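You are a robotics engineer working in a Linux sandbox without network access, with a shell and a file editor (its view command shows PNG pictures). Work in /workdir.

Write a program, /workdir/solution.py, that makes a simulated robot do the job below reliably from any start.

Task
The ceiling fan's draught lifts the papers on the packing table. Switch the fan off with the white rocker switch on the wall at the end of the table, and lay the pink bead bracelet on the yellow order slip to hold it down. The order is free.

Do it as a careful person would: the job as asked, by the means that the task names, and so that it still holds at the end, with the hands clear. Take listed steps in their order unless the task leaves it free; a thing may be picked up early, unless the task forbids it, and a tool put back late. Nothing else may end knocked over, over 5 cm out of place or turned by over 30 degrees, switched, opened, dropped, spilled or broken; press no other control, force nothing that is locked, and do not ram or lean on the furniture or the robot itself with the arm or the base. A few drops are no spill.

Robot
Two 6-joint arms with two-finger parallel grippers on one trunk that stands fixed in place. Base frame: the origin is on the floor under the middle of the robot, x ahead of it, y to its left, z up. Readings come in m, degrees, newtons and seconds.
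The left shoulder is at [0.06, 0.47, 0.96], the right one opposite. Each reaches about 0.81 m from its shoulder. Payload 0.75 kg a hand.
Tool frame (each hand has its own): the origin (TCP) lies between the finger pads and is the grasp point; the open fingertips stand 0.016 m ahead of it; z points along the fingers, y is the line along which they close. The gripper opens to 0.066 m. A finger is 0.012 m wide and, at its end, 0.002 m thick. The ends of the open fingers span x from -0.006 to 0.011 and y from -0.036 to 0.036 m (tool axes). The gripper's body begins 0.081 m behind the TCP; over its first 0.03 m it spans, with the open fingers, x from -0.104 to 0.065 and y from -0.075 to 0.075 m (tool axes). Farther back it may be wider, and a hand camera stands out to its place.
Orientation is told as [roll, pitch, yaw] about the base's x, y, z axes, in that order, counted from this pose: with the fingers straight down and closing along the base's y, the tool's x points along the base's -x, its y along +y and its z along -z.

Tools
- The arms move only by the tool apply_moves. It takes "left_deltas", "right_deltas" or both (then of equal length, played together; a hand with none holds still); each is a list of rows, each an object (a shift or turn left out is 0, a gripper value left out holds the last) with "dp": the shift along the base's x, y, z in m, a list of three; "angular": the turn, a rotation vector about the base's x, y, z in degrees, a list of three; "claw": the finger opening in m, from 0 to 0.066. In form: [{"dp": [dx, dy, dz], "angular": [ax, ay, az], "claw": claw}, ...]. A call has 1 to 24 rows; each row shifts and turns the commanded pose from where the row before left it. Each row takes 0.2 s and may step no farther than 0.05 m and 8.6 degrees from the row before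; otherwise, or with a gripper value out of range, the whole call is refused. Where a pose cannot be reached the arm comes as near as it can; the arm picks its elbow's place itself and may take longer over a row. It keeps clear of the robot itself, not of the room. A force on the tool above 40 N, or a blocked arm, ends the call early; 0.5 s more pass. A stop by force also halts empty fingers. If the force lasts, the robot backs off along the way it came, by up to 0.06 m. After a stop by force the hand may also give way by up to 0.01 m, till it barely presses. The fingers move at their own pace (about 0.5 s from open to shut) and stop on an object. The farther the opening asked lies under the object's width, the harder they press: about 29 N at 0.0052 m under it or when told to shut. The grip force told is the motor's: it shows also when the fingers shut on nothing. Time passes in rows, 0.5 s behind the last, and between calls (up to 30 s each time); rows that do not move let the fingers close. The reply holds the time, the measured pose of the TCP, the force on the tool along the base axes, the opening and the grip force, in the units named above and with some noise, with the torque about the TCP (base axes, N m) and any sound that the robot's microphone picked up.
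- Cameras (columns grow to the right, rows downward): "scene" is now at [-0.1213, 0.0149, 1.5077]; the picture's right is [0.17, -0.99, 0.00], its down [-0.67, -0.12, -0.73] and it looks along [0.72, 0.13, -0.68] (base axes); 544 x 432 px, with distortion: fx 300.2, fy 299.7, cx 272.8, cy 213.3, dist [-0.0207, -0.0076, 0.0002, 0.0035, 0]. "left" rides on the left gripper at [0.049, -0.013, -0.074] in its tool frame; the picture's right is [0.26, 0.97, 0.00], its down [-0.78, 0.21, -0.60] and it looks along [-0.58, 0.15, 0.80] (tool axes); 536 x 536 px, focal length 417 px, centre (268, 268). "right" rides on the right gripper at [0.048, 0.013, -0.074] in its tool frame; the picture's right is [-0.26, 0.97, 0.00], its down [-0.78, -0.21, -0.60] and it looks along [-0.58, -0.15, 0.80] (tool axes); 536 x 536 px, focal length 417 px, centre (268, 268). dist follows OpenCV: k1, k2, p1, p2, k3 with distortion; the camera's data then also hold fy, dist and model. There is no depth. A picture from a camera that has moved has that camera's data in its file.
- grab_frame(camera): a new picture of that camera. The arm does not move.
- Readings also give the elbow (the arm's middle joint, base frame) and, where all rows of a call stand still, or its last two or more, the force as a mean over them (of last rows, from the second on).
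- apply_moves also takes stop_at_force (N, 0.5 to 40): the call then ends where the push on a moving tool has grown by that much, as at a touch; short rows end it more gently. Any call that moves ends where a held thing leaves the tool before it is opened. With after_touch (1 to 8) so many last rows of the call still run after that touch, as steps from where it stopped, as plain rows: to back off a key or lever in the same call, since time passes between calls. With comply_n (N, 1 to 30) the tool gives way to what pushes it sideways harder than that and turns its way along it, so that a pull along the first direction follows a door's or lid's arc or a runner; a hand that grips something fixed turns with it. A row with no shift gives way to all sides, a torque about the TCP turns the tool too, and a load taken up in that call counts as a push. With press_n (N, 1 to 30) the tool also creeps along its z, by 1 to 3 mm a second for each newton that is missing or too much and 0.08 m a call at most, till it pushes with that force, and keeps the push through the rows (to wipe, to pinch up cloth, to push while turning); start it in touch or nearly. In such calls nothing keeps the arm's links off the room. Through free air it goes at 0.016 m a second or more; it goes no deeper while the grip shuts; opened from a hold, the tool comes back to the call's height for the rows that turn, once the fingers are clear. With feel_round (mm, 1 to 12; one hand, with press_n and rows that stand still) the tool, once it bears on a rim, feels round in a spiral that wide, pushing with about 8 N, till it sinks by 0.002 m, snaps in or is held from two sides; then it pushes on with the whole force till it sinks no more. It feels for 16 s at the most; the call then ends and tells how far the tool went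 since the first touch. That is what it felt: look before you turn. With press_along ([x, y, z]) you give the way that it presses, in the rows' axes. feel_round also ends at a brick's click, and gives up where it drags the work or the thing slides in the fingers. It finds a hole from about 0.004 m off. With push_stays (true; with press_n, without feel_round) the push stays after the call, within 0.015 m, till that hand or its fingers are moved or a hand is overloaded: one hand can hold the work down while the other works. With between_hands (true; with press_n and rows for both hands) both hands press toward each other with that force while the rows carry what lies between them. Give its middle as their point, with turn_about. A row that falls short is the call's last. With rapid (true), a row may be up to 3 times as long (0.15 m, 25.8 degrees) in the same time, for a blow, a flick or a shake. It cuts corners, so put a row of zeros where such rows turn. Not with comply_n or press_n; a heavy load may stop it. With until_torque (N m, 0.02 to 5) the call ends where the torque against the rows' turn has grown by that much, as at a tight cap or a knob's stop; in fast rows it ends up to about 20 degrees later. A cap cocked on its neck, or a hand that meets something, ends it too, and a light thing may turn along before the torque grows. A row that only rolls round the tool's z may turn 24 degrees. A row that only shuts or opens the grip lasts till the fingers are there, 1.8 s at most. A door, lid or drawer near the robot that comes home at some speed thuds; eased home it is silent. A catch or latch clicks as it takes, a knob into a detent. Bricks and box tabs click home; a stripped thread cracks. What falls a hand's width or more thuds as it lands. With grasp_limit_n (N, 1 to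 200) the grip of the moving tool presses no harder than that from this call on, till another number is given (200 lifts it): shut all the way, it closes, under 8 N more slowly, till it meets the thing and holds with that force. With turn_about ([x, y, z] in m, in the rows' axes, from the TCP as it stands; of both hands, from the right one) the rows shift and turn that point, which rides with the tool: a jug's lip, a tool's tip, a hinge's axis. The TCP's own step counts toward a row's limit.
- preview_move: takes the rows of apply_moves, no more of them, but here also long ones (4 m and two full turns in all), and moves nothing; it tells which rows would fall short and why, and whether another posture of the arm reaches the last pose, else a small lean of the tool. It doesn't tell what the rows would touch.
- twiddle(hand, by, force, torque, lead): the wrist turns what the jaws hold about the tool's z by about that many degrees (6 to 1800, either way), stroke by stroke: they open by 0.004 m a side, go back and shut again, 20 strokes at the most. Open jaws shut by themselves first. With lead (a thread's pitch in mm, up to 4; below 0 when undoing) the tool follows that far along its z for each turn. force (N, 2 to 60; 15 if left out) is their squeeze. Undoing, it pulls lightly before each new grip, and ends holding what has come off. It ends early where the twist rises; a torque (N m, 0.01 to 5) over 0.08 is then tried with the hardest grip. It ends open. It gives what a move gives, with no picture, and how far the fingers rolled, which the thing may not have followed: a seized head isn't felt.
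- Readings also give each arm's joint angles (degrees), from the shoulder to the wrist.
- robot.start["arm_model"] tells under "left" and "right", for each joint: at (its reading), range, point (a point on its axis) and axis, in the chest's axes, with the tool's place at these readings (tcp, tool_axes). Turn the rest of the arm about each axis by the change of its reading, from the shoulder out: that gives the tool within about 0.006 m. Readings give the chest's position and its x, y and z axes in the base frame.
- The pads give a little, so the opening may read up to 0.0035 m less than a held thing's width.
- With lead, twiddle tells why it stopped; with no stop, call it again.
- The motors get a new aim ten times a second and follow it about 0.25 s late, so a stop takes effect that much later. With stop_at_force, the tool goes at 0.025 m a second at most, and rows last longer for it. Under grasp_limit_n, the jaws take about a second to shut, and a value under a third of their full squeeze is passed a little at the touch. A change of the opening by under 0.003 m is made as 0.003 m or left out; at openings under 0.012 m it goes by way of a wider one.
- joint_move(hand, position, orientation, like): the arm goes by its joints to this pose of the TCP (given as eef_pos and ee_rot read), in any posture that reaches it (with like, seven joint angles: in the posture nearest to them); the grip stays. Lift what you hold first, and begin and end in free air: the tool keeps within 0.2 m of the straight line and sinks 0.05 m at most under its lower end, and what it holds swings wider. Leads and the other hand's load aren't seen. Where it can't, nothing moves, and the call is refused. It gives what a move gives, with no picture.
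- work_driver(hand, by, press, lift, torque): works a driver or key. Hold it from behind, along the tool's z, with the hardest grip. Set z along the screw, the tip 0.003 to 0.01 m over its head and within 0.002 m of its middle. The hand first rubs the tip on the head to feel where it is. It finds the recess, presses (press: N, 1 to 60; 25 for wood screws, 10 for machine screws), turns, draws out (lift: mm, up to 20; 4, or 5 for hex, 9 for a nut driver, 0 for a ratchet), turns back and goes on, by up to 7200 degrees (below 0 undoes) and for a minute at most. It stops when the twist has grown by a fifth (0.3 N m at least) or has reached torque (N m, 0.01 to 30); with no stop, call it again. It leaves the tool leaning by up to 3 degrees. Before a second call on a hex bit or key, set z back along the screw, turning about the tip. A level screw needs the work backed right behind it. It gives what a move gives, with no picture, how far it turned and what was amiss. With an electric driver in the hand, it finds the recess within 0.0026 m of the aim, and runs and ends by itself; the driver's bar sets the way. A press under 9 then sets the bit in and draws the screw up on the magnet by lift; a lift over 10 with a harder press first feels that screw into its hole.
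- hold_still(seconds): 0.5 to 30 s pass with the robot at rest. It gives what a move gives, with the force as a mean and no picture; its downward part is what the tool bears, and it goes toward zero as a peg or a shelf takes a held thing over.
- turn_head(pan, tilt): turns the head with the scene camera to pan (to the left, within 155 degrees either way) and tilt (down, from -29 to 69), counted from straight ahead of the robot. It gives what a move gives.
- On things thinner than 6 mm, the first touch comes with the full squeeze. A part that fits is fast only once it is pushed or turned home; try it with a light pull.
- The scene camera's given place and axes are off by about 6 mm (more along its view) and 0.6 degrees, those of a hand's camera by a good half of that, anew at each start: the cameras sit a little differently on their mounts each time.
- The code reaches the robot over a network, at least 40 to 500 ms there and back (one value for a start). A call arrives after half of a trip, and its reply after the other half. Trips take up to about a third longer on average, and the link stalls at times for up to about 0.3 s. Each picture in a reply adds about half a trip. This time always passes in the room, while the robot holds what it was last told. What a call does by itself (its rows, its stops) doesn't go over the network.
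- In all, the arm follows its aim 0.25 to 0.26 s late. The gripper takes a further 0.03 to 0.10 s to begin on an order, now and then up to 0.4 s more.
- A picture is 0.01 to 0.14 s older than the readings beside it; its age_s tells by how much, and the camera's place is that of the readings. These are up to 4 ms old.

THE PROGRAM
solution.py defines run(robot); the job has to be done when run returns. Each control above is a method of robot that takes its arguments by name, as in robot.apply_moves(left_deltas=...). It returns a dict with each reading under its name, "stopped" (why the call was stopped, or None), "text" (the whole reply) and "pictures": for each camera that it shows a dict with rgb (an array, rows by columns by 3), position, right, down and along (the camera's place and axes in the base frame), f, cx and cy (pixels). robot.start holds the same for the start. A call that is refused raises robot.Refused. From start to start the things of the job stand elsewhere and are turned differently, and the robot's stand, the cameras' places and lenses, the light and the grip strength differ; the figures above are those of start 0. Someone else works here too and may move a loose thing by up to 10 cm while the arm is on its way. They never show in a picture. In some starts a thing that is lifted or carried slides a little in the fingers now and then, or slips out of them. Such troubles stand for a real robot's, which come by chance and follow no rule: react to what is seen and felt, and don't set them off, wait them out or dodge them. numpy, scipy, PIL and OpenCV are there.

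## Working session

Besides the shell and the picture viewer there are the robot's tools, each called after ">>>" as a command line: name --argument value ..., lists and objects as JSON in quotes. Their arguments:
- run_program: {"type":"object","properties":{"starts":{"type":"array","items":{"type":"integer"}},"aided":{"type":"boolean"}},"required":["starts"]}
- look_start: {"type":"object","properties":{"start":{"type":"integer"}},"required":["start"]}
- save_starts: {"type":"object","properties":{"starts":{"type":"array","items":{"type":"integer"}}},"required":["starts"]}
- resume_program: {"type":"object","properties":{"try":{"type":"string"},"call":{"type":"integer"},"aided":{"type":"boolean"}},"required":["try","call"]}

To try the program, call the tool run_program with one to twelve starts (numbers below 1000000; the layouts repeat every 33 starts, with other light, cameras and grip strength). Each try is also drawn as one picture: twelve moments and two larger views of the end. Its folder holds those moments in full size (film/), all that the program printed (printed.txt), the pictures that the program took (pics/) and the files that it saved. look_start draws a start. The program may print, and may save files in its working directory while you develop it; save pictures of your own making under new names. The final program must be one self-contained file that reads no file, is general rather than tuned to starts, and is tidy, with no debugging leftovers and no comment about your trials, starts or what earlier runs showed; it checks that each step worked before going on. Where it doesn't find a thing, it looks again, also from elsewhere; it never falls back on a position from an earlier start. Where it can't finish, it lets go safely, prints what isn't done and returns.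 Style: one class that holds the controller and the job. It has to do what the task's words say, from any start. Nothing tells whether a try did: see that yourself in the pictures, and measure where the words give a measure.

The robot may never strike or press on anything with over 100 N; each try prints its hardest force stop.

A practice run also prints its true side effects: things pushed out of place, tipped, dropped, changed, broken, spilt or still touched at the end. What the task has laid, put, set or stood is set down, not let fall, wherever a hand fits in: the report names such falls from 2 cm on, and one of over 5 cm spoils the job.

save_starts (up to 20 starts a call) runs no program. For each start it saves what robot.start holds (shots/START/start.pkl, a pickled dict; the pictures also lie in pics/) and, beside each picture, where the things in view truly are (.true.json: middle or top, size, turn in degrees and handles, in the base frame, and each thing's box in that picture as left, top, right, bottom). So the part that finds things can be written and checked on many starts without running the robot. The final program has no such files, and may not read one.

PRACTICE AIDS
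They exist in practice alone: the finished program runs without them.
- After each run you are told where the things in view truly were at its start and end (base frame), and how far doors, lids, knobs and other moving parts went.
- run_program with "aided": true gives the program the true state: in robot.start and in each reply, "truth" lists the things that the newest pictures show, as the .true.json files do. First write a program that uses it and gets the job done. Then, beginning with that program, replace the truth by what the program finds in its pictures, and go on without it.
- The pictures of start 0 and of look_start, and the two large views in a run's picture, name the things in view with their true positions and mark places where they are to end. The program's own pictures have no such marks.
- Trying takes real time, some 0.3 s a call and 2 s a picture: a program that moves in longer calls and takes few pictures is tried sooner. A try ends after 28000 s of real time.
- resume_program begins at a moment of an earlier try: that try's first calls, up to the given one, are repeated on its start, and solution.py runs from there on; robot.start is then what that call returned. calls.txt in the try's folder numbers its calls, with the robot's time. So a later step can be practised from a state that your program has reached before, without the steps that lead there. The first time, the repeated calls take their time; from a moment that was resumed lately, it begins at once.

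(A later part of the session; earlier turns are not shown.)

View /workdir/dev/z_sw.png

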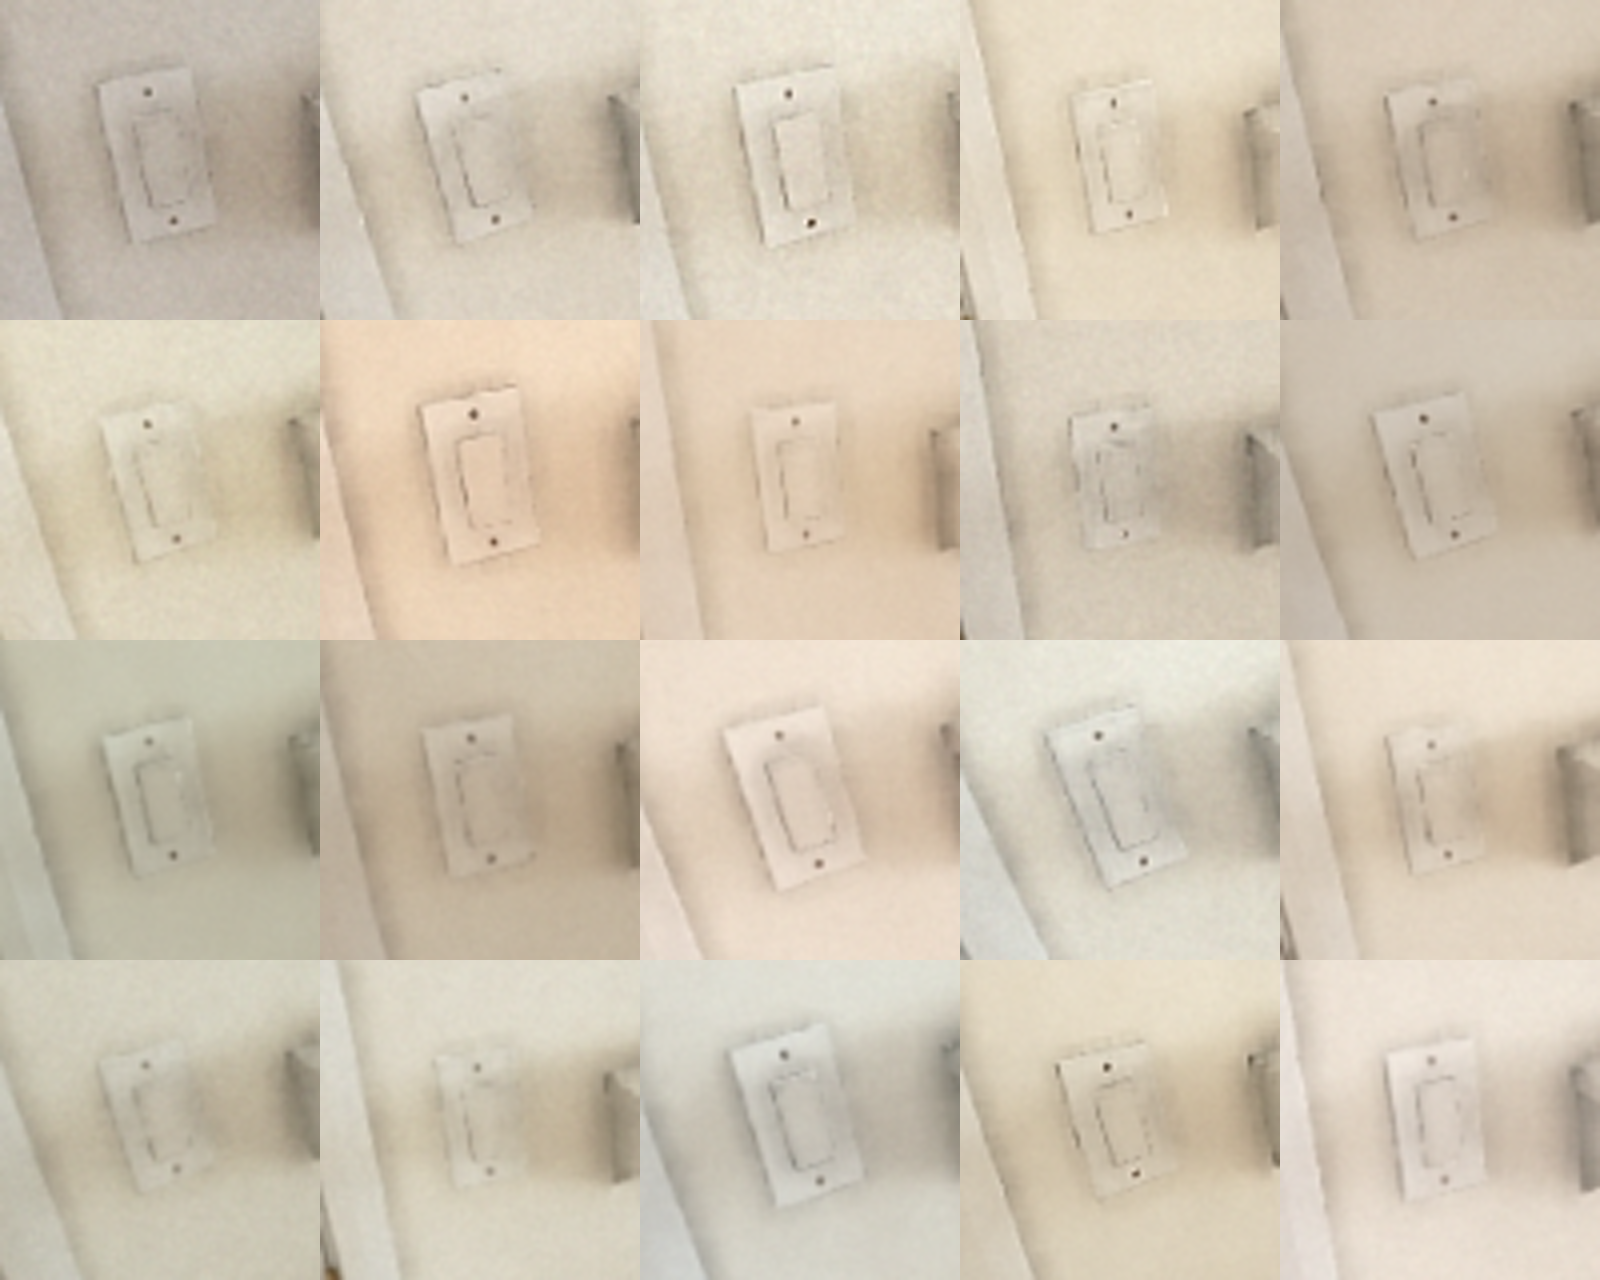

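View /workdir/dev/z_tb.png

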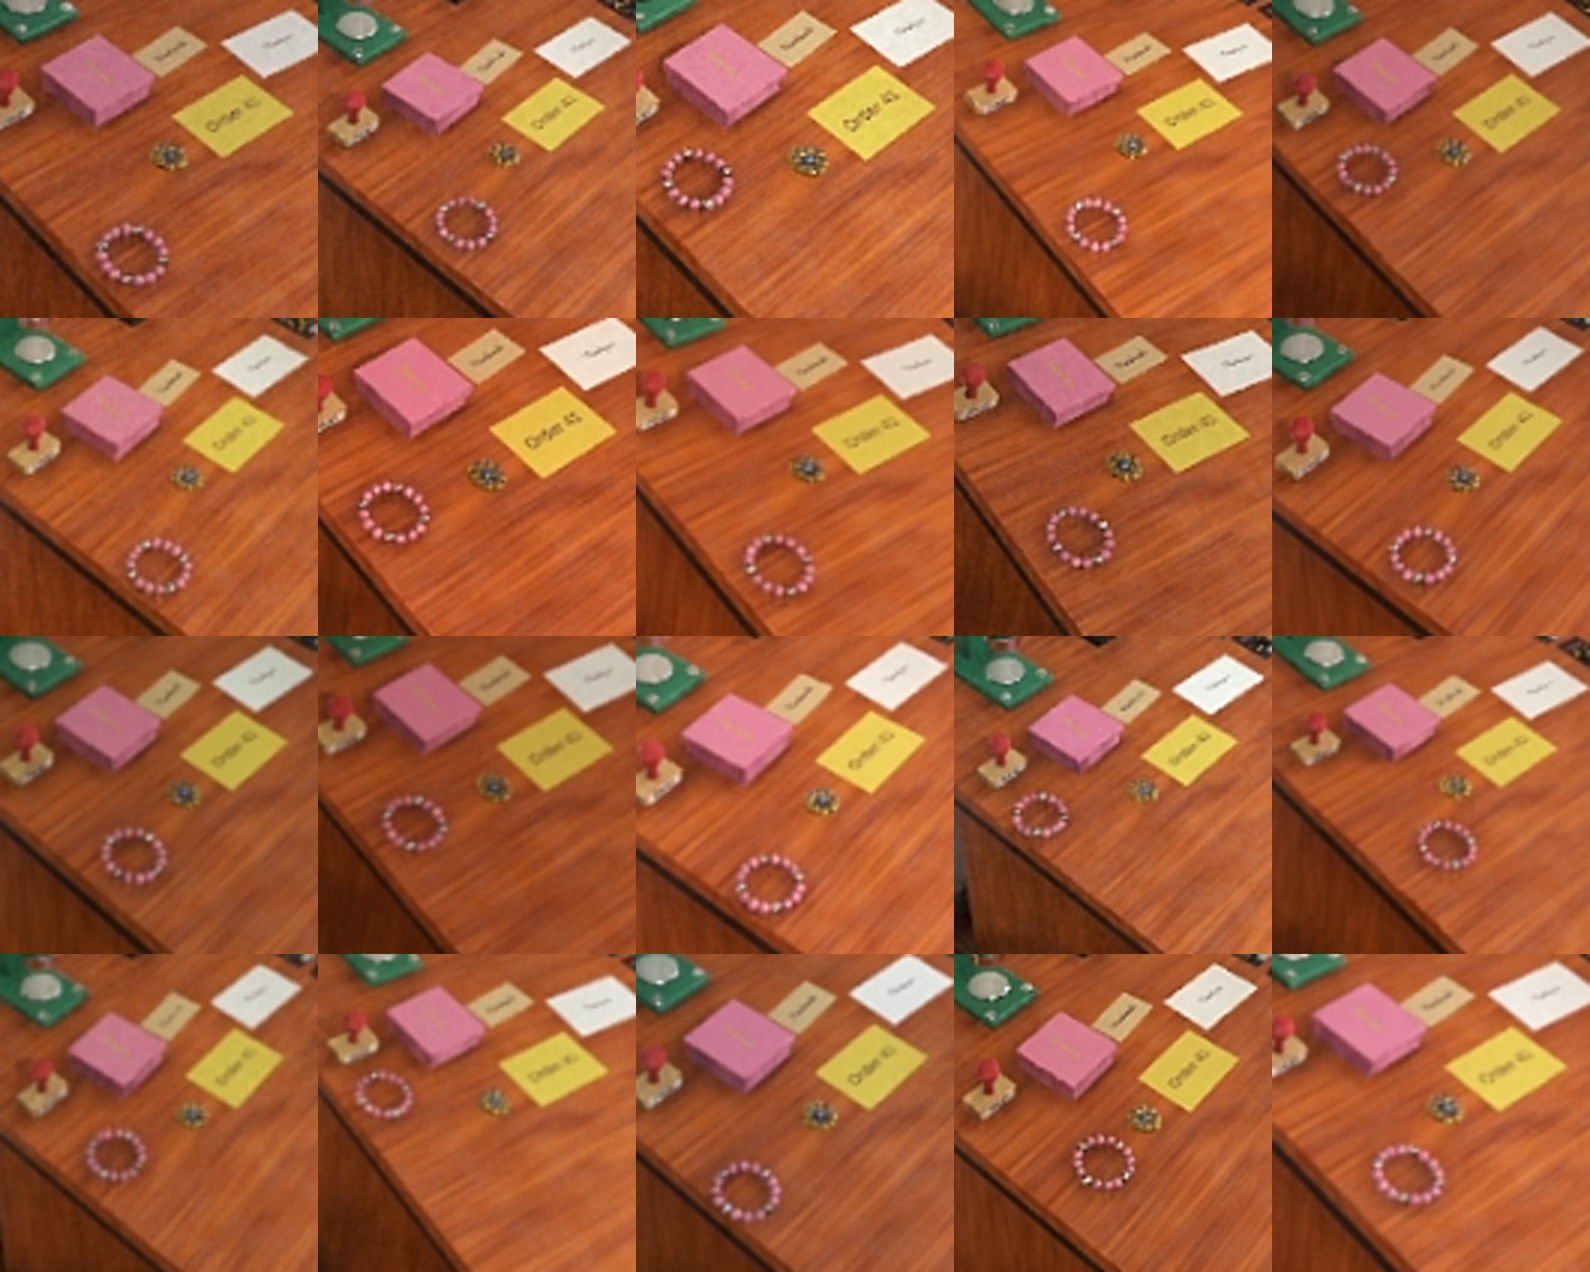

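```bash
cd /workdir && cat > dev/base.py <<'E'
import numpy as np, cv2, pickle, json
from scipy.spatial.transform import Rotation as Rot
R0=np.diag([-1.,1,-1])
def rot_of(rpy): return Rot.from_euler('xyz',rpy,degrees=True).as_matrix()@R0
def rpy_of(R): return Rot.from_matrix(R@R0).as_euler('xyz',degrees=True)
class X:
    def __init__(s,robot):
        s.r=robot; s.last=robot.start; s.T={}; s.note(robot.start); s.log=[]
    def note(s,rep):
        if 'left_eef_pos' in rep: s.last=rep
        tr=rep.get('truth')
        if tr:
            if isinstance(tr,dict): tr=tr['things']
            for x in tr: s.T[x['name']]=x
        return rep
    def pose(s,h): return np.array(s.last[h+'_eef_pos']),rot_of(s.last[h+'_ee_rot'])
    def show(s,h,tag=''):
        l=s.last
        known=('t:','left_','right_','chest','head pan')
        ex=[x for x in l['text'].split('\n') if not x.startswith(known)]
        print(tag,l['t'],l[h+'_eef_pos'],l[h+'_ee_rot'],'F',l[h+'_ft_force'],'gap',l[h+'_finger_gap'],l[h+'_grip_force'],'q',l[h+'_joint angles'],l['stopped'],ex,list(l['pictures']))
    def delta(s,h,dp,dr=(0,0,0),claw=None,step=.04,still=0,**kw):
        dp=np.array(dp,float);dr=np.array(dr,float)
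        n=int(max(1,np.ceil(np.linalg.norm(dp)/step),np.ceil(np.linalg.norm(dr)/8)))
        row={'dp':(dp/n).tolist(),'angular':(dr/n).tolist()}
        if claw is not None: row['claw']=claw
        return s.note(s.r.apply_moves(**{h+'_deltas':[row]*n+[{}]*still},**kw))
    def goto(s,h,p,R=None,**kw):
        p0,Rc=s.pose(h)
        dr=Rot.from_matrix(R@Rc.T).as_rotvec(degrees=True) if R is not None else np.zeros(3)
        return s.delta(h,np.array(p)-p0,dr,**kw)
    def pic(s,c,tag=''):
        rep=s.note(s.r.grab_frame(camera=c))
        s.log.append((tag,c,rep['pictures'][c],{k:v for k,v in s.last.items() if k not in('pictures','text')},dict(s.T)))
        return rep['pictures'][c]
    def save(s): pickle.dump(s.log,open('log.pkl','wb'))
E
cat dev/base.py > solution.py; cat >> solution.py <<'E'
def run(robot):
    x=X(robot)
    print([a for a in dir(robot) if not a.startswith('_')])
    print(robot.start.get('truth'))
    for pan in (-40,-110,170-20):
        rep=x.note(robot.turn_head(pan=pan,tilt=-29)); x.show('left','head')
        x.pic('scene','ceil')
    print(x.last['text'], x.last.keys()); print(x.T)
    x.note(robot.turn_head(pan=10,tilt=35))
    sw=np.array(x.T['fan wall switch']['handles'][0]); n=np.array([.7071,.7071,0])
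    R=rot_of([0,-90,25])
    p=sw-R[:,2]*.18
    print(robot.preview_move(left_deltas=[{'dp':(p-x.pose('left')[0]).tolist(),'angular':Rot.from_matrix(R@x.pose('left')[1].T).as_rotvec(degrees=True).tolist()}])['text'])
    x.goto('left',p,R,claw=0); x.show('left',f'want {p}')
    x.delta('left',[0,0,0],still=2); x.show('left','still')
    x.delta('left',[0,0,0],still=2); x.show('left','still')
    x.pic('left','sw18'); x.pic('scene','sw18')
    x.delta('left',R[:,2]*.06); x.show('left','fw');x.pic('left','sw12')
    x.delta('left',R[:,2]*.06); x.show('left','fw');x.pic('left','sw6')
    b=np.array(x.T['bead bracelet']['centre'])
    R=rot_of([0,0,45])
    p=b+[-.03,-.03,.2]
    x.goto('right',p,R); x.show('right',f'want {p}');x.pic('right','b20')
    x.delta('right',[0,0,-.1]); x.show('right','dn');x.pic('right','b10')
    x.delta('right',[0,0,-.05]); x.show('right','dn');x.pic('right','b5'); x.pic('scene','b5')
    x.save()
E
```

```text
(no output)
```

>>> run_program --starts '[0]' --aided true

```text
start 0: the program ran to its end; ended at 31 s after 24 calls; force stops 0; side effects: none; picture: runs/002_start0/film.png
truly, at the start (base frame, m): fan wall switch middle [0.701, 0.418, 1.2], slid to -0.0 (shut 0.0, open 0.002); bead bracelet middle [0.431, -0.056, 0.756], turned -98.0 degrees; order slip middle [0.654, -0.166, 0.75], turned -45.0 degrees; hall door middle [0.333, 0.829, 0.999], turned to 0.0 degrees (shut 0.0, open 100.0)
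truly, at the end (base frame, m): fan wall switch middle [0.701, 0.418, 1.2], slid to -0.0 (shut 0.0, open 0.002); bead bracelet middle [0.422, -0.136, 0.756], turned -98.0 degrees; order slip middle [0.654, -0.166, 0.75], turned -45.0 degrees; flower brooch middle [0.573, -0.092, 0.754], turned -135.0 degrees; gift box middle [0.719, 0.191, 1.235], turned -45.0 degrees; gift box lid middle [0.719, 0.191, 1.247], turned -45.0 degrees; paid stamp middle [0.608, 0.099, 0.785], turned -45.0 degrees; gift box lid middle [0.668, -0.004, 0.777], turned -132.0 degrees; gift box middle [0.668, -0.004, 0.765], turned -132.0 degrees; hang tag middle [0.757, -0.092, 0.75], turned -40.0 degrees; gift box middle [0.857, 0.087, 1.235], turned -44.0 degrees; gift box lid middle [0.857, 0.087, 1.247], turned -44.0 degrees; ribbon reel middle [0.715, 0.173, 1.507], turned -46.0 degrees; eyelet press lever middle [0.79, 0.083, 1.005], turned to -0.0 degrees (shut 0.0, open 50.0); ribbon reel middle [0.714, 0.173, 1.521], turned -45.0 degrees; pen middle [0.747, 0.274, 0.825], turned 153.0 degrees
truly, parts that move: fan wall switch slides from 0 (shut) to 2 (open) mm: -0 at the start, -0 to -0 on the way, -0 at the end; hall door turns from 0 (shut) to 100 (open) degrees: 0 at the start, 0 to 0 on the way, 0 at the end; eyelet press lever turns from 0 (shut) to 50 (open) degrees: -0 at the start, -0 to -0 on the way, -0 at the end
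 'pictures'])
{'fan wall switch': {'name': 'fan wall switch', 'centre': [0.701, 0.418, 1.2], 'handles': [[0.699, 0.416, 1.2]], 'moves': 'slides', 'axis': [0.71, 0.71, 0.0], 'now': -0.0, 'shut_open': [0.0, 0.002]}, 'bead bracelet': {'name': 'bead bracelet', 'centre': [0.431, -0.056, 0.756], 'size': [0.074, 0.082, 0.012], 'yaw': -98.0, 'tilt': 0, 'foot_top_z': [0.75, 0.762]}, 'order slip': {'name': 'order slip', 'centre': [0.654, -0.166, 0.75], 'size': [0.12, 0.08, 0.001], 'yaw': -45.0, 'tilt': 0, 'foot_top_z': [0.75, 0.751]}, 'hall door': {'name': 'hall door', 'centre': [0.333, 0.829, 0.999], 'handles': [[0.052, 1.011, 1.02]], 'moves': 'turns', 'axis': [0.0, 0.0, 1.0], 'pivot': [0.594, 0.535, 1.0], 'now': 0.0, 'shut_open': [0.0, 100.0]}}
every row is in reach
want [0.5358646  0.33992871 1.2       ] 16.2 [0.5349, 0.3418, 1.1939] [40.6, -89.0, -15.7] F [-11.0, 9.9, -4.7] gap 0.0 22.3 q [35.9, 1.8, 0.0, 100.0, -95.6, 61.3, 102.3] None ["left joints allow a turn about the tool's z of: [270.0, -70.0]"] []
still 17.7 [0.5357, 0.3409, 1.1946] [62.6, -89.1, -37.6] F [-11.5, 10.1, -4.8] gap 0.0 21.8 q [35.9, 2.1, 0.0, 99.8, -96.0, 61.5, 102.5] None ["left joints allow a turn about the tool's z of: [270.0, -70.0]"] []
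still 19.0 [0.5357, 0.3409, 1.1946] [62.6, -89.1, -37.6] F [-11.6, 10.5, -3.9] gap 0.0 22.3 q [35.9, 2.1, 0.0, 99.8, -96.0, 61.5, 102.5] None ["left joints allow a turn about the tool's z of: [270.0, -70.0]"] []
fw 21.1 [0.5871, 0.3649, 1.1927] [38.9, -89.4, -13.8] F [-14.8, 6.8, -4.3] gap 0.0 22.4 q [28.7, 7.9, 0.0, 92.7, -97.0, 54.5, 102.2] None ["left joints allow a turn about the tool's z of: [270.0, -70.0]"] []
fw 22.8 [0.6408, 0.3888, 1.1934] [64.7, -89.3, -39.6] F [-16.3, 6.2, -4.9] gap 0.0 22.0 q [22.5, 15.0, 0.0, 82.6, -96.5, 48.0, 99.3] None ["left joints allow a turn about the tool's z of: [270.0, -70.0]"] []
want [ 0.401 -0.086  0.956] 26.5 [0.3994, -0.09, 0.9518] [-0.1, 0.0, 44.4] F [-14.9, -17.7, -6.3] gap 0.0659 0.0 q [48.3, 32.5, 0.0, 63.2, -0.1, 84.5, 3.8] None ["right joints allow a turn about the tool's z of: [170.0, -170.0]"] []
dn 28.4 [0.4024, -0.0863, 0.8586] [-0.1, -0.3, 44.6] F [3.5, 2.7, 5.1] gap 0.0659 0.2 q [48.3, 37.9, 0.0, 72.0, -0.2, 69.9, 3.7] None ["right joints allow a turn about the tool's z of: [170.0, -170.0]"] []
dn 30.1 [0.4003, -0.0876, 0.8065] [-0.2, -0.3, 44.7] F [3.8, 3.2, 5.0] gap 0.0659 0.1 q [48.4, 41.8, 0.0, 75.5, -0.2, 62.4, 3.8] None ["right joints allow a turn about the tool's z of: [170.0, -170.0]"] []
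```

```bash
cd /workdir/runs/002_start0 && ls . pics film; head -c 4500 printed.txt; cat calls.txt
```

```text
.:
calls.txt
film
film.png
log.pkl
pics
printed.txt
solution.py

film:
00_0s.png
01_2s.png
02_2s.png
03_5s.png
04_10s.png
05_16s.png
06_16s.png
07_20s.png
08_26s.png
09_31s.png
10_31s.png
11_31s.png

pics:
000_left.json
000_left.png
000_right.json
000_right.png
000_scene.json
000_scene.png
002_scene.json
002_scene.png
004_scene.json
004_scene.png
006_scene.json
006_scene.png
013_left.json
013_left.png
014_scene.json
014_scene.png
016_left.json
016_left.png
018_left.json
018_left.png
021_right.json
021_right.png
023_right.json
023_right.png
025_right.json
025_right.png
026_scene.json
026_scene.png
['Refused', 'start']
[{'name': 'fan wall switch', 'centre': [0.701, 0.418, 1.2], 'handles': [[0.699, 0.416, 1.2]], 'moves': 'slides', 'axis': [0.71, 0.71, 0.0], 'now': -0.0, 'shut_open': [0.0, 0.002]}, {'name': 'bead bracelet', 'centre': [0.431, -0.056, 0.756], 'size': [0.074, 0.082, 0.012], 'yaw': -98.0, 'tilt': 0, 'foot_top_z': [0.75, 0.762]}, {'name': 'order slip', 'centre': [0.654, -0.166, 0.75], 'size': [0.12, 0.08, 0.001], 'yaw': -45.0, 'tilt': 0, 'foot_top_z': [0.75, 0.751]}, {'name': 'hall door', 'centre': [0.333, 0.829, 0.999], 'handles': [[0.052, 1.011, 1.02]], 'moves': 'turns', 'axis': [0.0, 0.0, 1.0], 'pivot': [0.594, 0.535, 1.0], 'now': 0.0, 'shut_open': [0.0, 100.0]}]
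head 2.0 [0.2998, 0.4698, 1.1574] [0.1, 0.5, 0.0] F [-1.5, 0.4, -1.7] gap 0.0659 0.0 q [0.1, -19.3, 0.0, 91.0, -0.1, 108.9, 0.1] None [] []
head 4.6 [0.2998, 0.4698, 1.1574] [0.1, 0.5, 0.0] F [2.3, 1.1, 2.8] gap 0.0659 0.0 q [0.1, -19.3, 0.0, 91.0, -0.1, 108.9, 0.1] None [] []
head 9.3 [0.2998, 0.4698, 1.1574] [0.1, 0.5, 0.0] F [2.2, 0.6, 2.3] gap 0.0659 0.1 q [0.1, -19.3, 0.0, 91.0, -0.1, 108.9, 0.1] None [] []
t: 9.3
left_eef_pos: [0.2998, 0.4698, 1.1574]
left_ee_rot: [0.1, 0.5, 0.0]
left_ft_force: [2.2, 0.6, 2.3]
left_wrist_torque: [-0.07, -0.02, -0.03]
left_finger_gap: 0.0659
left_grip_force: 0.1
left_joint angles: [0.1, -19.3, 0.0, 91.0, -0.1, 108.9, 0.1]
left_elbow: [0.0172, 0.4701, 1.2629]
right_eef_pos: [0.2998, -0.4703, 1.1576]
right_ee_rot: [-0.1, 0.4, 0.1]
right_ft_force: [0.2, -0.9, 0.8]
right_wrist_torque: [-0.05, 0.03, 0.02]
right_finger_gap: 0.0659
right_grip_force: 0.1
right_joint angles: [0.0, -19.3, 0.0, 91.0, -0.1, 108.8, -0.1]
right_elbow: [0.0168, -0.4698, 1.2631]
chest position: [-0.0, 0.0001, 0.9601]
chest axes: [[1.0, 0.0, 0.0], [0.0, 1.0, 0.0], [0.0, 0.0, 1.0]]
head pan, tilt: [149.9, -28.6] dict_keys(['stopped', 'text', 't', 'left_eef_pos', 'left_ee_rot', 'left_ft_force', 'left_wrist_torque', 'left_finger_gap', 'left_grip_force', 'left_joint angles', 'left_elbow', 'right_eef_pos', 'right_ee_rot', 'right_ft_force', 'right_wrist_torque', 'right_finger_gap', 'right_grip_force', 'right_joint angles', 'right_elbow', 'chest position', 'chest axes', 'head pan, tilt', 'truth', 'pictures'])
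{'fan wall switch': {'name': 'fan wall switch', 'centre': [0.701, 0.418, 1.2], 'handles': [[0.699, 0.416, 1.2]], 'moves': 'slides', 'axis': [0.71, 0.71, 0.0], 'now': -0.0, 'shut_open': [0.0, 0.002]}, 'bead bracelet': {'name': 'bead bracelet', 'centre': [0.431, -0.056, 0.756], 'size': [0.074, 0.082, 0.012], 'yaw': -98.0, 'tilt': 0, 'foot_top_z': [0.75, 0.762]}, 'order slip': {'name': 'order slip', 'centre': [0.654, -0.166, 0.75], 'size': [0.12, 0.08, 0.001], 'yaw': -45.0, 'tilt': 0, 'foot_top_z': [0.75, 0.751]}, 'hall door': {'name': 'hall door', 'centre': [0.333, 0.829, 0.999], 'handles': [[0.052, 1.011, 1.02]], 'moves': 'turns', 'axis': [0.0, 0.0, 1.0], 'pivot': [0.594, 0.535, 1.0], 'now': 0.0, 'shut_open': [0.0, 100.0]}}
every row is in reach
want [0.5358646  0.33992871 1.2       ] 16.2 [0.5349, 0.3418, 1.1939] [40.6, -89.0, -15.7] F [-11.0, 9.9, -4.7] gap 0.0 22.3 q [35.9, 1.8, 0.0, 100.0, -95.6, 61.3, 102.3] None ["left joints allow a turn about the tool's z of: [270.0, -70.0]"] []
still 17.7 [0.5357, 0.3409, 1.1946] [62.6, -89.1, -37.6] F [-11.5, 10.1, -4.8] gap 0.0 21.8 q [35.9, 2.1, 0.0, 99.8, -96.0, 61.5, 102.5] None ["left joints allow a turn about the tool's z of: [270.0, -70.0]"] []
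still 19.0 [0.5357, 0.3409, 1.1946] [62.6, -89.1, -37.6] F [-11.6, 10.5, -3.9] gap 0.0 22.3 q [35.9, 2.1, 0.0, 99.8, -96.0, 61.5, 102.5] None ["left joints allow a turn about the tool's z of: [270.0, -70.0]"] []
fw 21.1 [0.5871, 0.3649, 1.1927] [38.9, -89.4, -13.8] F [-14.8, 6.8, -4.3] gap 0.0 22.4 q [28.7, 7.9, 0.0, 92.7, -97.0, 54.5, 102.2] None ["left joints allow a turn about the tool's z of: [270.0, -70.0]"] []
fw 22.8 [0.6408, 0.3888, 1.1934] [64.7, -89.3, -39.6] F [-16.3, 6.2, -4.9] gap 0.0 22.0 q [22.5, 15.0, 0.0, 82.6, -96.5, 48.0, 99.3] None ["left joints allow a turn about the tool's z of: [270.0, -70.0]"] []
want [ 0.401 -0.086  0.956] 26.5 [0.3994, -0.09, 0.9518] [-0.1, 0.0, 44.4] F [-14.9, -17.7, -6.3] gap 0.0659 0.0 q [48.3, 32.5, 0.0, 63.2, -0.1, 84.5, 3.8] None ["right joints allow a turn about the tool's z of: [170.0, -170.0]"] []
dn 28.4 [0.4024, -0.0863, 0.8586] [-0.1, -0.3, 44.6] F [3.5, 2.7, 5.1] gap 0.0659 0.2 q [48.3, 37.9, 0.0, 72.0, -0.2, 69.9, 3.7] None ["right joints allow a turn about the tool's z of: [170.0, -170.0]"]1 2.0 s turn_head
2 2.3 s grab_frame
3 4.6 s turn_head
4 4.9 s grab_frame
5 9.3 s turn_head
6 9.7 s grab_frame
7 12.7 s turn_head
8 13.0 s preview_move
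9 16.2 s apply_moves
10 17.7 s apply_moves
11 19.0 s apply_moves
12 19.3 s grab_frame
13 19.8 s grab_frame
14 21.1 s apply_moves
15 21.4 s grab_frame
16 22.8 s apply_moves
17 23.1 s grab_frame
18 26.5 s apply_moves
19 26.8 s grab_frame
20 28.4 s apply_moves
21 28.7 s grab_frame
22 30.1 s apply_moves
23 30.4 s grab_frame
24 30.8 s grab_frame
```

View /workdir/runs/002_start0/film.png

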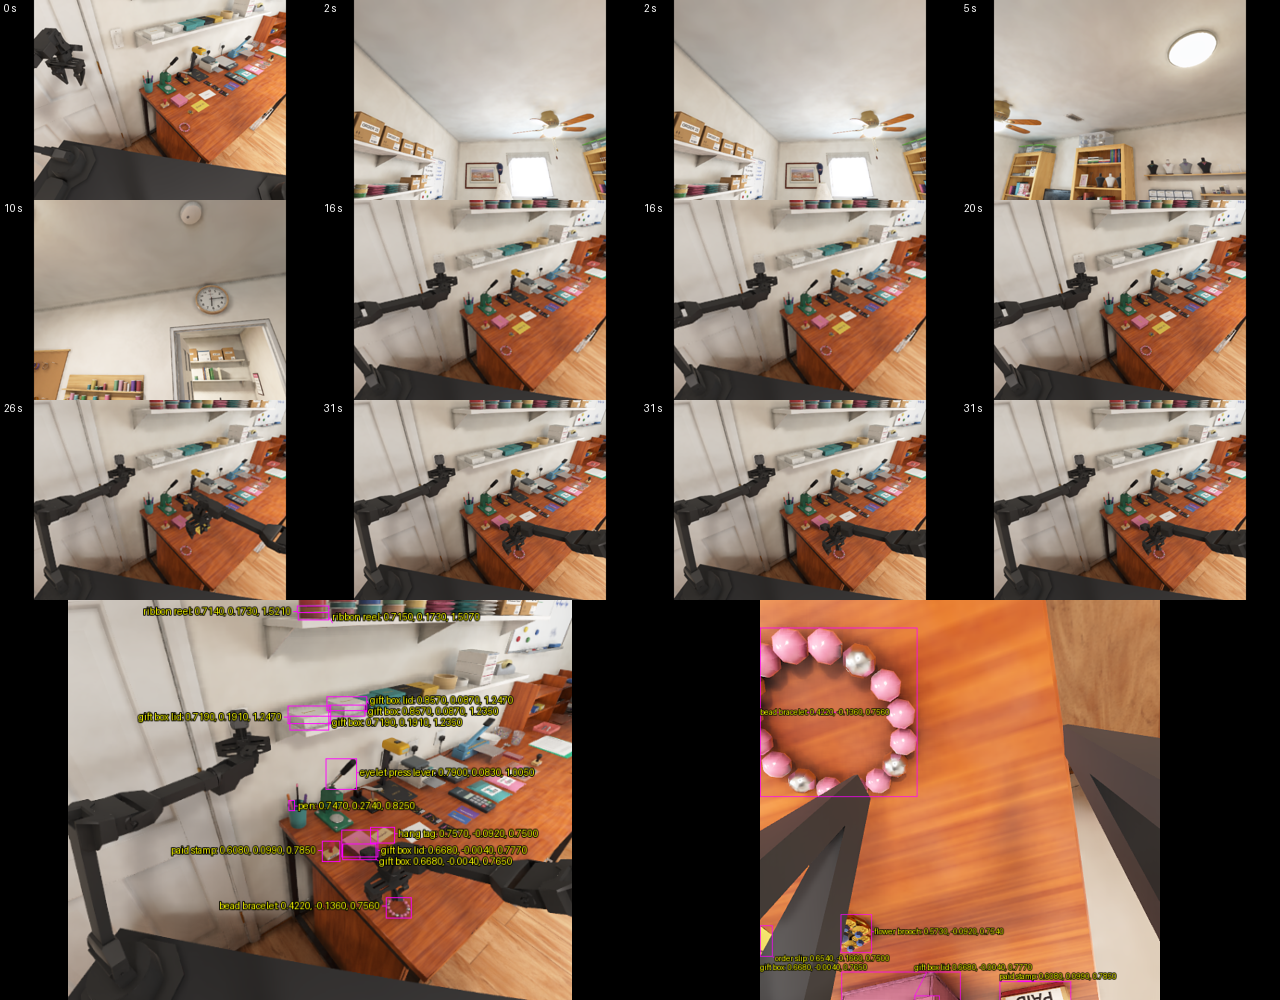

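```bash
cd /workdir && cat > dev/mont.py <<'E'
import sys,cv2,numpy as np
# mont.py out cols size files...
out,cols,size=sys.argv[1],int(sys.argv[2]),int(sys.argv[3]);ims=[]
for f in sys.argv[4:]:
    im=cv2.imread(f);k=size/max(im.shape[:2]);im=cv2.resize(im,None,fx=k,fy=k,interpolation=cv2.INTER_AREA)
    c=np.zeros((size,size,3),np.uint8);c[:im.shape[0],:im.shape[1]]=im[:size,:size]
    p=f.split('/');cv2.putText(c,(p[-3][4:] if len(p)>2 else '')+' '+p[-1][:-4],(3,14),0,.45,(0,255,0),1);ims.append(c)
while len(ims)%cols: ims.append(np.zeros_like(ims[0]))
cv2.imwrite(out,np.vstack([np.hstack(ims[k:k+cols]) for k in range(0,len(ims),cols)]))
E
P=runs/002_start0/pics; python3 dev/mont.py dev/m.png 3 536 $P/013_left.png $P/016_left.png $P/018_left.png $P/021_right.png $P/023_right.png $P/002_scene.png
```

```text
(no output)
```

View /workdir/dev/m.png

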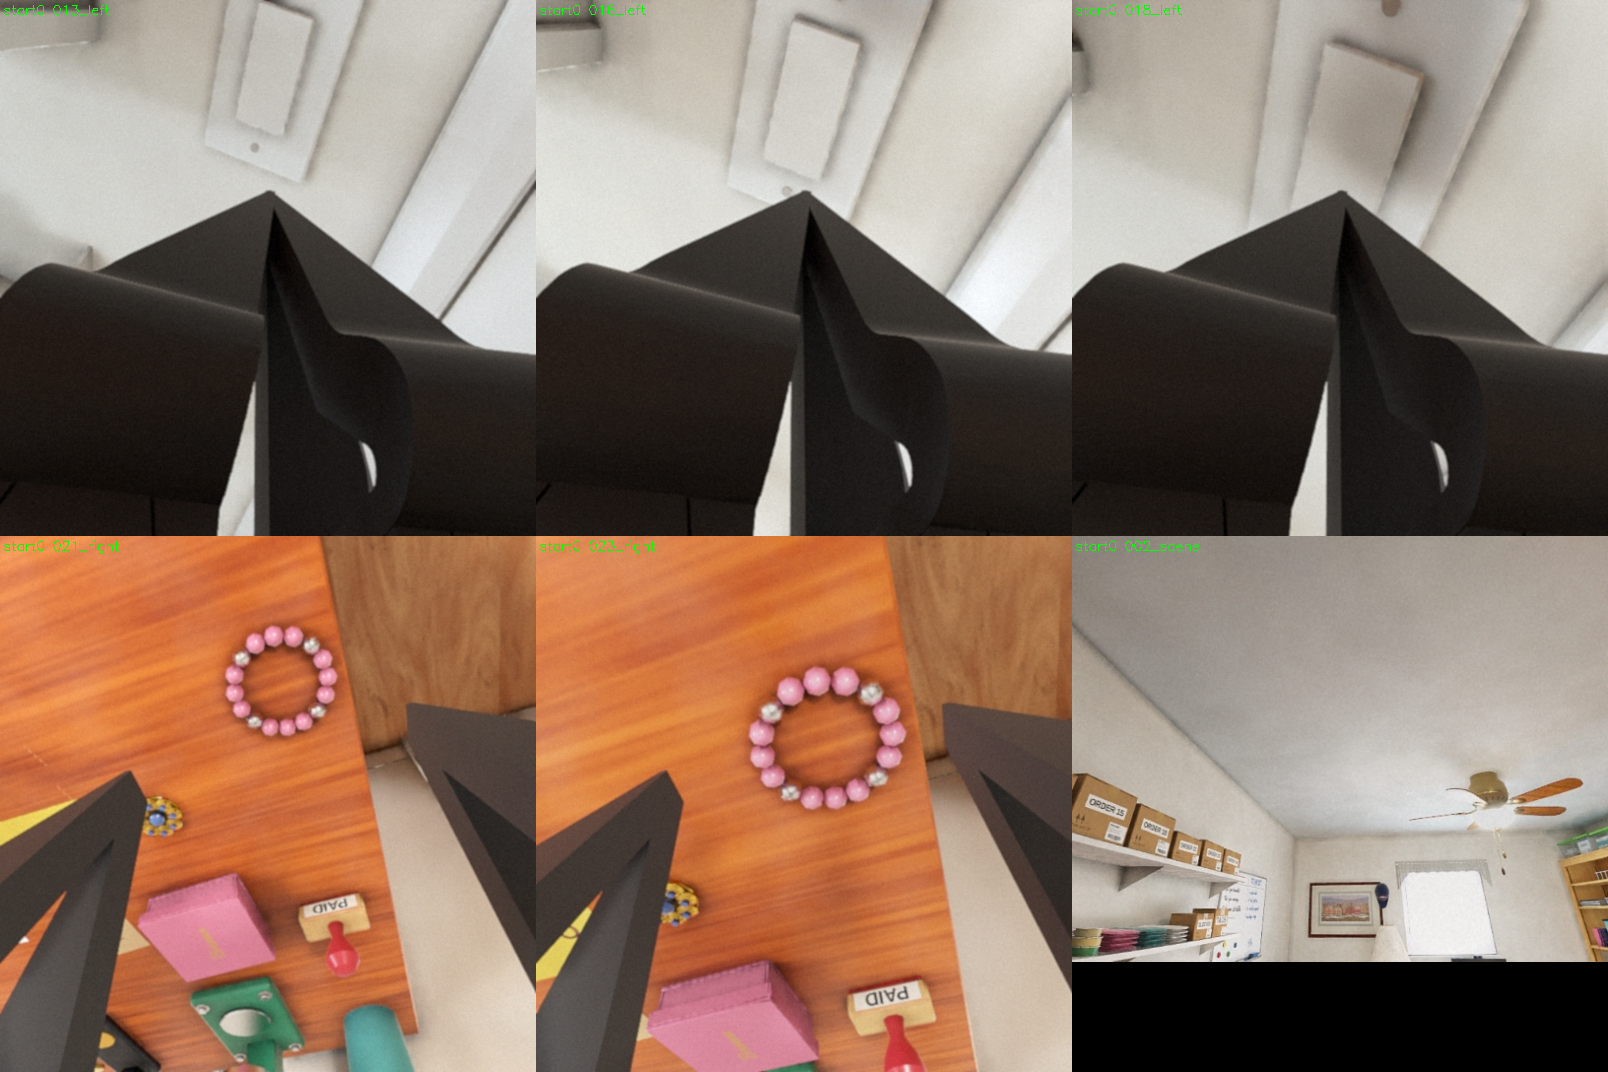

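```bash
cd /workdir && cat dev/base.py > solution.py; cat >> solution.py <<'E'
def run(robot):
    x=X(robot)
    x.note(robot.turn_head(pan=-65,tilt=-12))
    for i in range(3): x.pic('scene','fan')
    x.note(robot.hold_still(seconds=1)); x.show('left','hold')
    sw=np.array(x.T['fan wall switch']['handles'][0]); n=np.array([.7071,.7071,0])
    R=rot_of([0,-90,25])
    p=sw-R[:,2]*.016-n*.06
    x.goto('left',p-R[:,2]*.08,R,claw=0); x.goto('left',p,R);x.show('left',f'want {p}')
    x.pic('left','sw6')
    x.delta('left',n*.04); x.show('left','fw');x.pic('left','sw2')
    for i in range(16):
        x.delta('left',n*.003,still=3); x.show('left',f"fw{i} {x.T['fan wall switch']['now']}")
        if x.last['stopped']: break
    x.pic('left','pressed')
    for i in range(3):
        x.delta('left',-n*.02); x.show('left',f"back {x.T['fan wall switch']['now']}")
    x.pic('left','after')
    x.note(robot.hold_still(seconds=5)); x.show('left','hold')
    for i in range(3): x.pic('scene','fan')
    print(x.T['fan wall switch'])
    x.save()
E
```

```text
(no output)
```

>>> run_program --starts '[0]' --aided true

```text
start 0: the program ran to its end; ended at 47 s after 34 calls; force stops 1, the hardest at 40 N; side effects: none; picture: runs/003_start0/film.png
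truly, at the start (base frame, m): fan wall switch middle [0.701, 0.418, 1.2], slid to -0.0 (shut 0.0, open 0.002); bead bracelet middle [0.431, -0.056, 0.756], turned -98.0 degrees; order slip middle [0.654, -0.166, 0.75], turned -45.0 degrees; hall door middle [0.333, 0.829, 0.999], turned to 0.0 degrees (shut 0.0, open 100.0)
truly, at the end (base frame, m): fan wall switch middle [0.701, 0.418, 1.2], slid to -0.0 (shut 0.0, open 0.002)
truly, parts that move: fan wall switch slides from 0 (shut) to 2 (open) mm: -0 at the start, -0 to 2.5 on the way, -0 at the end; hall door turns from 0 (shut) to 100 (open) degrees: 0 at the start, 0 to 0 on the way, 0 at the end
.7, 2.4, -6.0] gap 0.0 22.6 q [17.6, 23.3, 0.0, 69.1, -93.0, 42.1, 94.0] None ["left joints allow a turn about the tool's z of: [270.0, -80.0]"] []
fw11 0.0025 31.1 [0.6946, 0.4086, 1.2005] [-126.0, -89.7, 150.3] F [-33.5, 1.9, -8.4] gap 0.0 22.2 q [17.6, 23.6, 0.0, 68.5, -92.6, 42.0, 93.5] None ["left joints allow a turn about the tool's z of: [270.0, -80.0]"] []
fw12 0.0025 32.7 [0.6959, 0.4071, 1.2011] [-130.3, -89.6, 154.2] F [-35.8, 0.8, -8.0] gap 0.0 22.4 q [17.6, 23.8, 0.0, 68.1, -92.5, 41.6, 93.4] None ["left joints allow a turn about the tool's z of: [270.0, -80.0]"] []
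fw13 0.0025 34.3 [0.6966, 0.4066, 1.2014] [-125.3, -89.6, 149.0] F [-37.6, -0.6, -7.6] gap 0.0 21.8 q [17.6, 23.9, 0.0, 67.8, -92.3, 41.4, 93.2] None ["left joints allow a turn about the tool's z of: [270.0, -80.0]"] []
fw14 0.0014 35.5 [0.6973, 0.4027, 1.2023] [-123.0, -89.1, 146.2] F [12.2, -5.0, 5.9] gap 0.0 0.1 q [17.8, 24.0, 0.0, 67.7, -92.6, 41.0, 93.8] stopped in row 2 (left hand): the force on the tool passed its limit at 40 N (the readings are from after the stop); the commanded pose is now the measured one ["left joints allow a turn about the tool's z of: [270.0, -80.0]", 'stops so far: 1, the hardest at 40 N', 'stopped in row 2 (left hand): the force on the tool passed its limit at 40 N (the readings are from after the stop); the commanded pose is now the measured one'] []
back -0.0 37.0 [0.6891, 0.3914, 1.1871] [29.6, -89.1, -6.1] F [24.4, -7.5, 3.0] gap 0.0 0.0 q [19.6, 23.5, 0.0, 70.6, -93.1, 43.2, 94.5] None ["left joints allow a turn about the tool's z of: [270.0, -80.0]", 'stops so far: 1, the hardest at 40 N'] []
back -0.0 38.0 [0.6746, 0.3769, 1.1891] [38.3, -89.1, -14.8] F [22.7, -7.1, 3.2] gap 0.0 0.0 q [21.9, 21.6, 0.0, 73.3, -93.8, 45.5, 95.5] None ["left joints allow a turn about the tool's z of: [270.0, -80.0]", 'stops so far: 1, the hardest at 40 N'] []
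back -0.0 39.0 [0.6626, 0.3625, 1.1899] [44.7, -89.2, -21.1] F [22.1, -8.3, 3.0] gap 0.0 0.1 q [24.1, 20.5, 0.0, 74.9, -94.0, 47.8, 96.0] None ["left joints allow a turn about the tool's z of: [270.0, -80.0]", 'stops so far: 1, the hardest at 40 N'] []
hold 45.2 [0.6624, 0.3625, 1.1896] [44.8, -89.1, -21.2] F [22.8, -8.0, 3.4] gap 0.0 0.0 q [24.1, 20.5, 0.0, 74.9, -94.0, 47.8, 96.0] None ['stops so far: 1, the hardest at 40 N'] []
{'name': 'fan wall switch', 'centre': [0.701, 0.418, 1.2], 'handles': [[0.699, 0.416, 1.2]], 'moves': 'slides', 'axis': [0.71, 0.71, 0.0], 'now': -0.0, 'shut_open': [0.0, 0.002]}
```

```bash
cd /workdir && sed -i "s/'chest','head pan')/'chest','head pan','left joints allow','right joints allow','stops so far','stopped in')/" dev/base.py; head -16 runs/003_start0/printed.txt | sed 's/"left joints allow[^"]*"//; s/q \[[^]]*\]//'; P=runs/003_start0/pics; ls $P | grep png | tr '\n' ' '; python3 dev/mont.py dev/m.png 5 320 $(ls $P/*_scene.png | tail -6) $(ls $P/*_left.png | tail -4)
```

```text
hold 5.2 [0.2998, 0.4698, 1.1574] [0.1, 0.5, 0.0] F [-0.9, 0.5, -0.3] gap 0.0659 0.0  None [] []
want [0.64207308 0.36681211 1.2       ] 9.7 [0.6404, 0.3638, 1.2007] [172.0, -89.6, -146.9] F [-17.6, 7.1, -6.7] gap 0.0 21.8  None [] []
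fw 11.2 [0.6704, 0.3923, 1.199] [-177.1, -89.7, -157.9] F [-19.1, 6.5, -6.6] gap 0.0 22.1  None [] []
fw0 -0.0 13.2 [0.6732, 0.3952, 1.1993] [-176.1, -89.7, -158.9] F [-20.2, 5.8, -5.8] gap 0.0 22.3  None [] []
fw1 -0.0 14.9 [0.6752, 0.3967, 1.1996] [-176.6, -89.6, -158.5] F [-19.9, 5.1, -5.0] gap 0.0 21.8  None [] []
fw2 -0.0 16.6 [0.6771, 0.3991, 1.1996] [-177.5, -89.6, -157.6] F [-20.4, 5.0, -6.3] gap 0.0 21.9  None [] []
fw3 -0.0 18.2 [0.6799, 0.4022, 1.1994] [175.1, -89.7, -150.1] F [-20.7, 6.3, -5.7] gap 0.0 22.1  None [] []
fw4 -0.0 19.8 [0.6814, 0.4038, 1.199] [176.2, -89.7, -151.2] F [-19.8, 5.4, -6.0] gap 0.0 22.4  None [] []
fw5 -0.0 21.4 [0.6839, 0.4063, 1.1992] [179.0, -89.7, -154.0] F [-20.5, 5.8, -5.9] gap 0.0 22.2  None [] []
fw6 -0.0 23.1 [0.686, 0.4076, 1.2002] [-167.7, -89.6, -167.4] F [-21.8, 5.6, -6.1] gap 0.0 21.8  None [] []
fw7 -0.0 24.7 [0.6878, 0.4094, 1.1995] [-171.3, -89.7, -163.8] F [-20.6, 4.4, -5.8] gap 0.0 22.2  None [] []
fw8 0.0011 26.3 [0.6901, 0.41, 1.1994] [-164.7, -89.7, -170.5] F [-17.8, 2.7, -3.1] gap 0.0 22.1  None [, 'heard: click'] []
fw9 0.0025 27.9 [0.6915, 0.4104, 1.1999] [-153.0, -89.7, 177.6] F [-23.7, 4.3, -5.4] gap 0.0 22.5  None [] []
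fw10 0.0025 29.5 [0.6928, 0.4093, 1.2001] [-137.8, -89.7, 162.3] F [-28.7, 2.4, -6.0] gap 0.0 22.6  None [] []
fw11 0.0025 31.1 [0.6946, 0.4086, 1.2005] [-126.0, -89.7, 150.3] F [-33.5, 1.9, -8.4] gap 0.0 22.2  None [] []
fw12 0.0025 32.7 [0.6959, 0.4071, 1.2011] [-130.3, -89.6, 154.2] F [-35.8, 0.8, -8.0] gap 0.0 22.4  None [] []
000_left.png 000_right.png 000_scene.png 002_scene.png 003_scene.png 004_scene.png 009_left.png 011_left.png 031_left.png 035_left.png 038_scene.png 039_scene.png 040_scene.png 
```

View /workdir/dev/m.png

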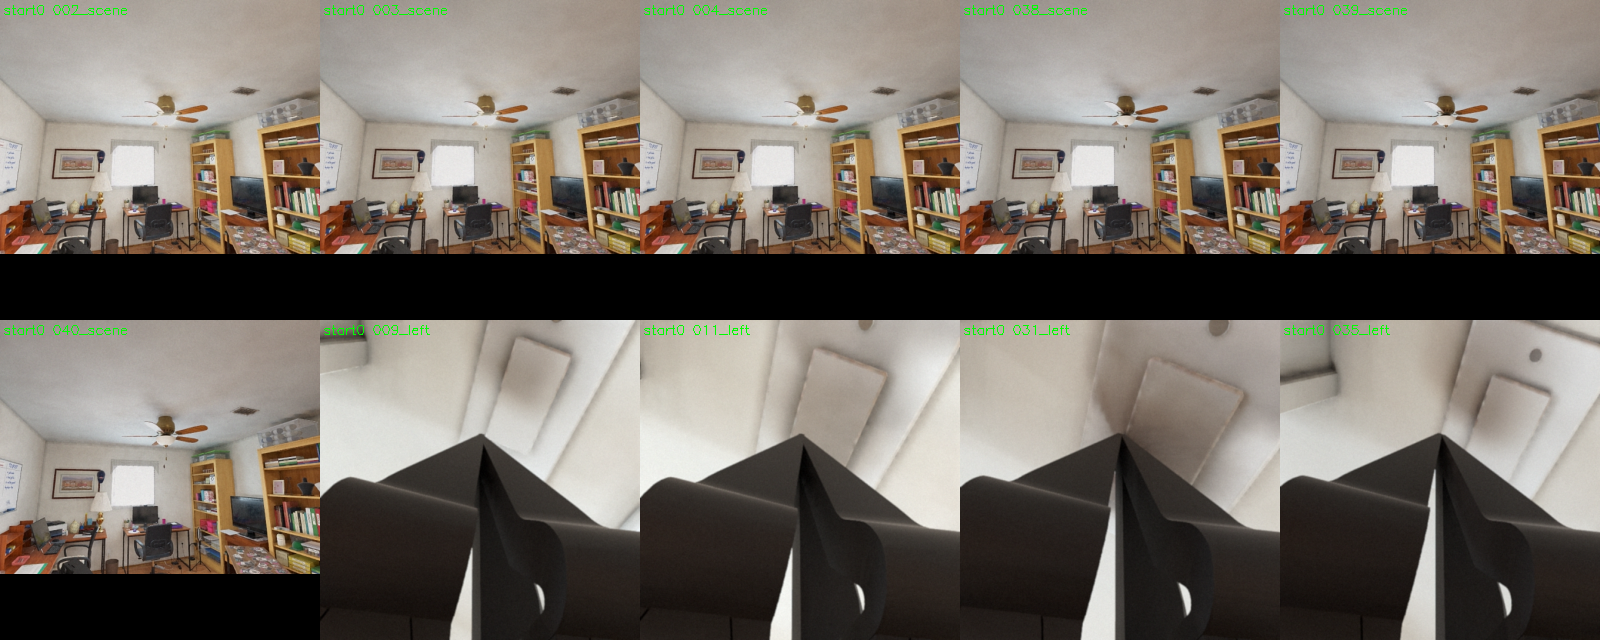

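```bash
cd /workdir && python3 -c "
import cv2,numpy as np,json
P='runs/003_start0/pics/'
a,b,c=[cv2.imread(P+f) for f in('003_scene.png','004_scene.png','039_scene.png')]
z=lambda i:cv2.resize(i[140:260,200:370],None,fx=3,fy=3,interpolation=cv2.INTER_CUBIC)
d=lambda i,j:np.clip(128+3*(i.astype(int)-j),0,255).astype(np.uint8)
top=np.hstack([z(b),z(c),z(d(c,b))])
bot=np.zeros((432,top.shape[1],3),np.uint8);bot[:,:544]=d(b,a);bot[:,544:1088]=d(c,b)
cv2.imwrite('dev/m.png',np.vstack([top,bot]))
print(open(P+'039_scene.json').read());print(b[200:208,277:283].mean((0,1)),c[200:208,277:283].mean((0,1)))
"
```

```text
{"position": [-0.1694, -0.0802, 1.5995], "right": [-0.9053, -0.4247, 0.0], "down": [0.0887, -0.1891, -0.978], "along": [0.4153, -0.8854, 0.2088], "f": 300.2, "cx": 272.8, "cy": 213.3, "fy": 299.7, "dist": [-0.0207, -0.0076, 0.0002, 0.0035, 0], "model": "radial", "age_s": 0.1}
[219.5    218.875  219.4375] [200.6875     210.66666667 218.04166667]
```

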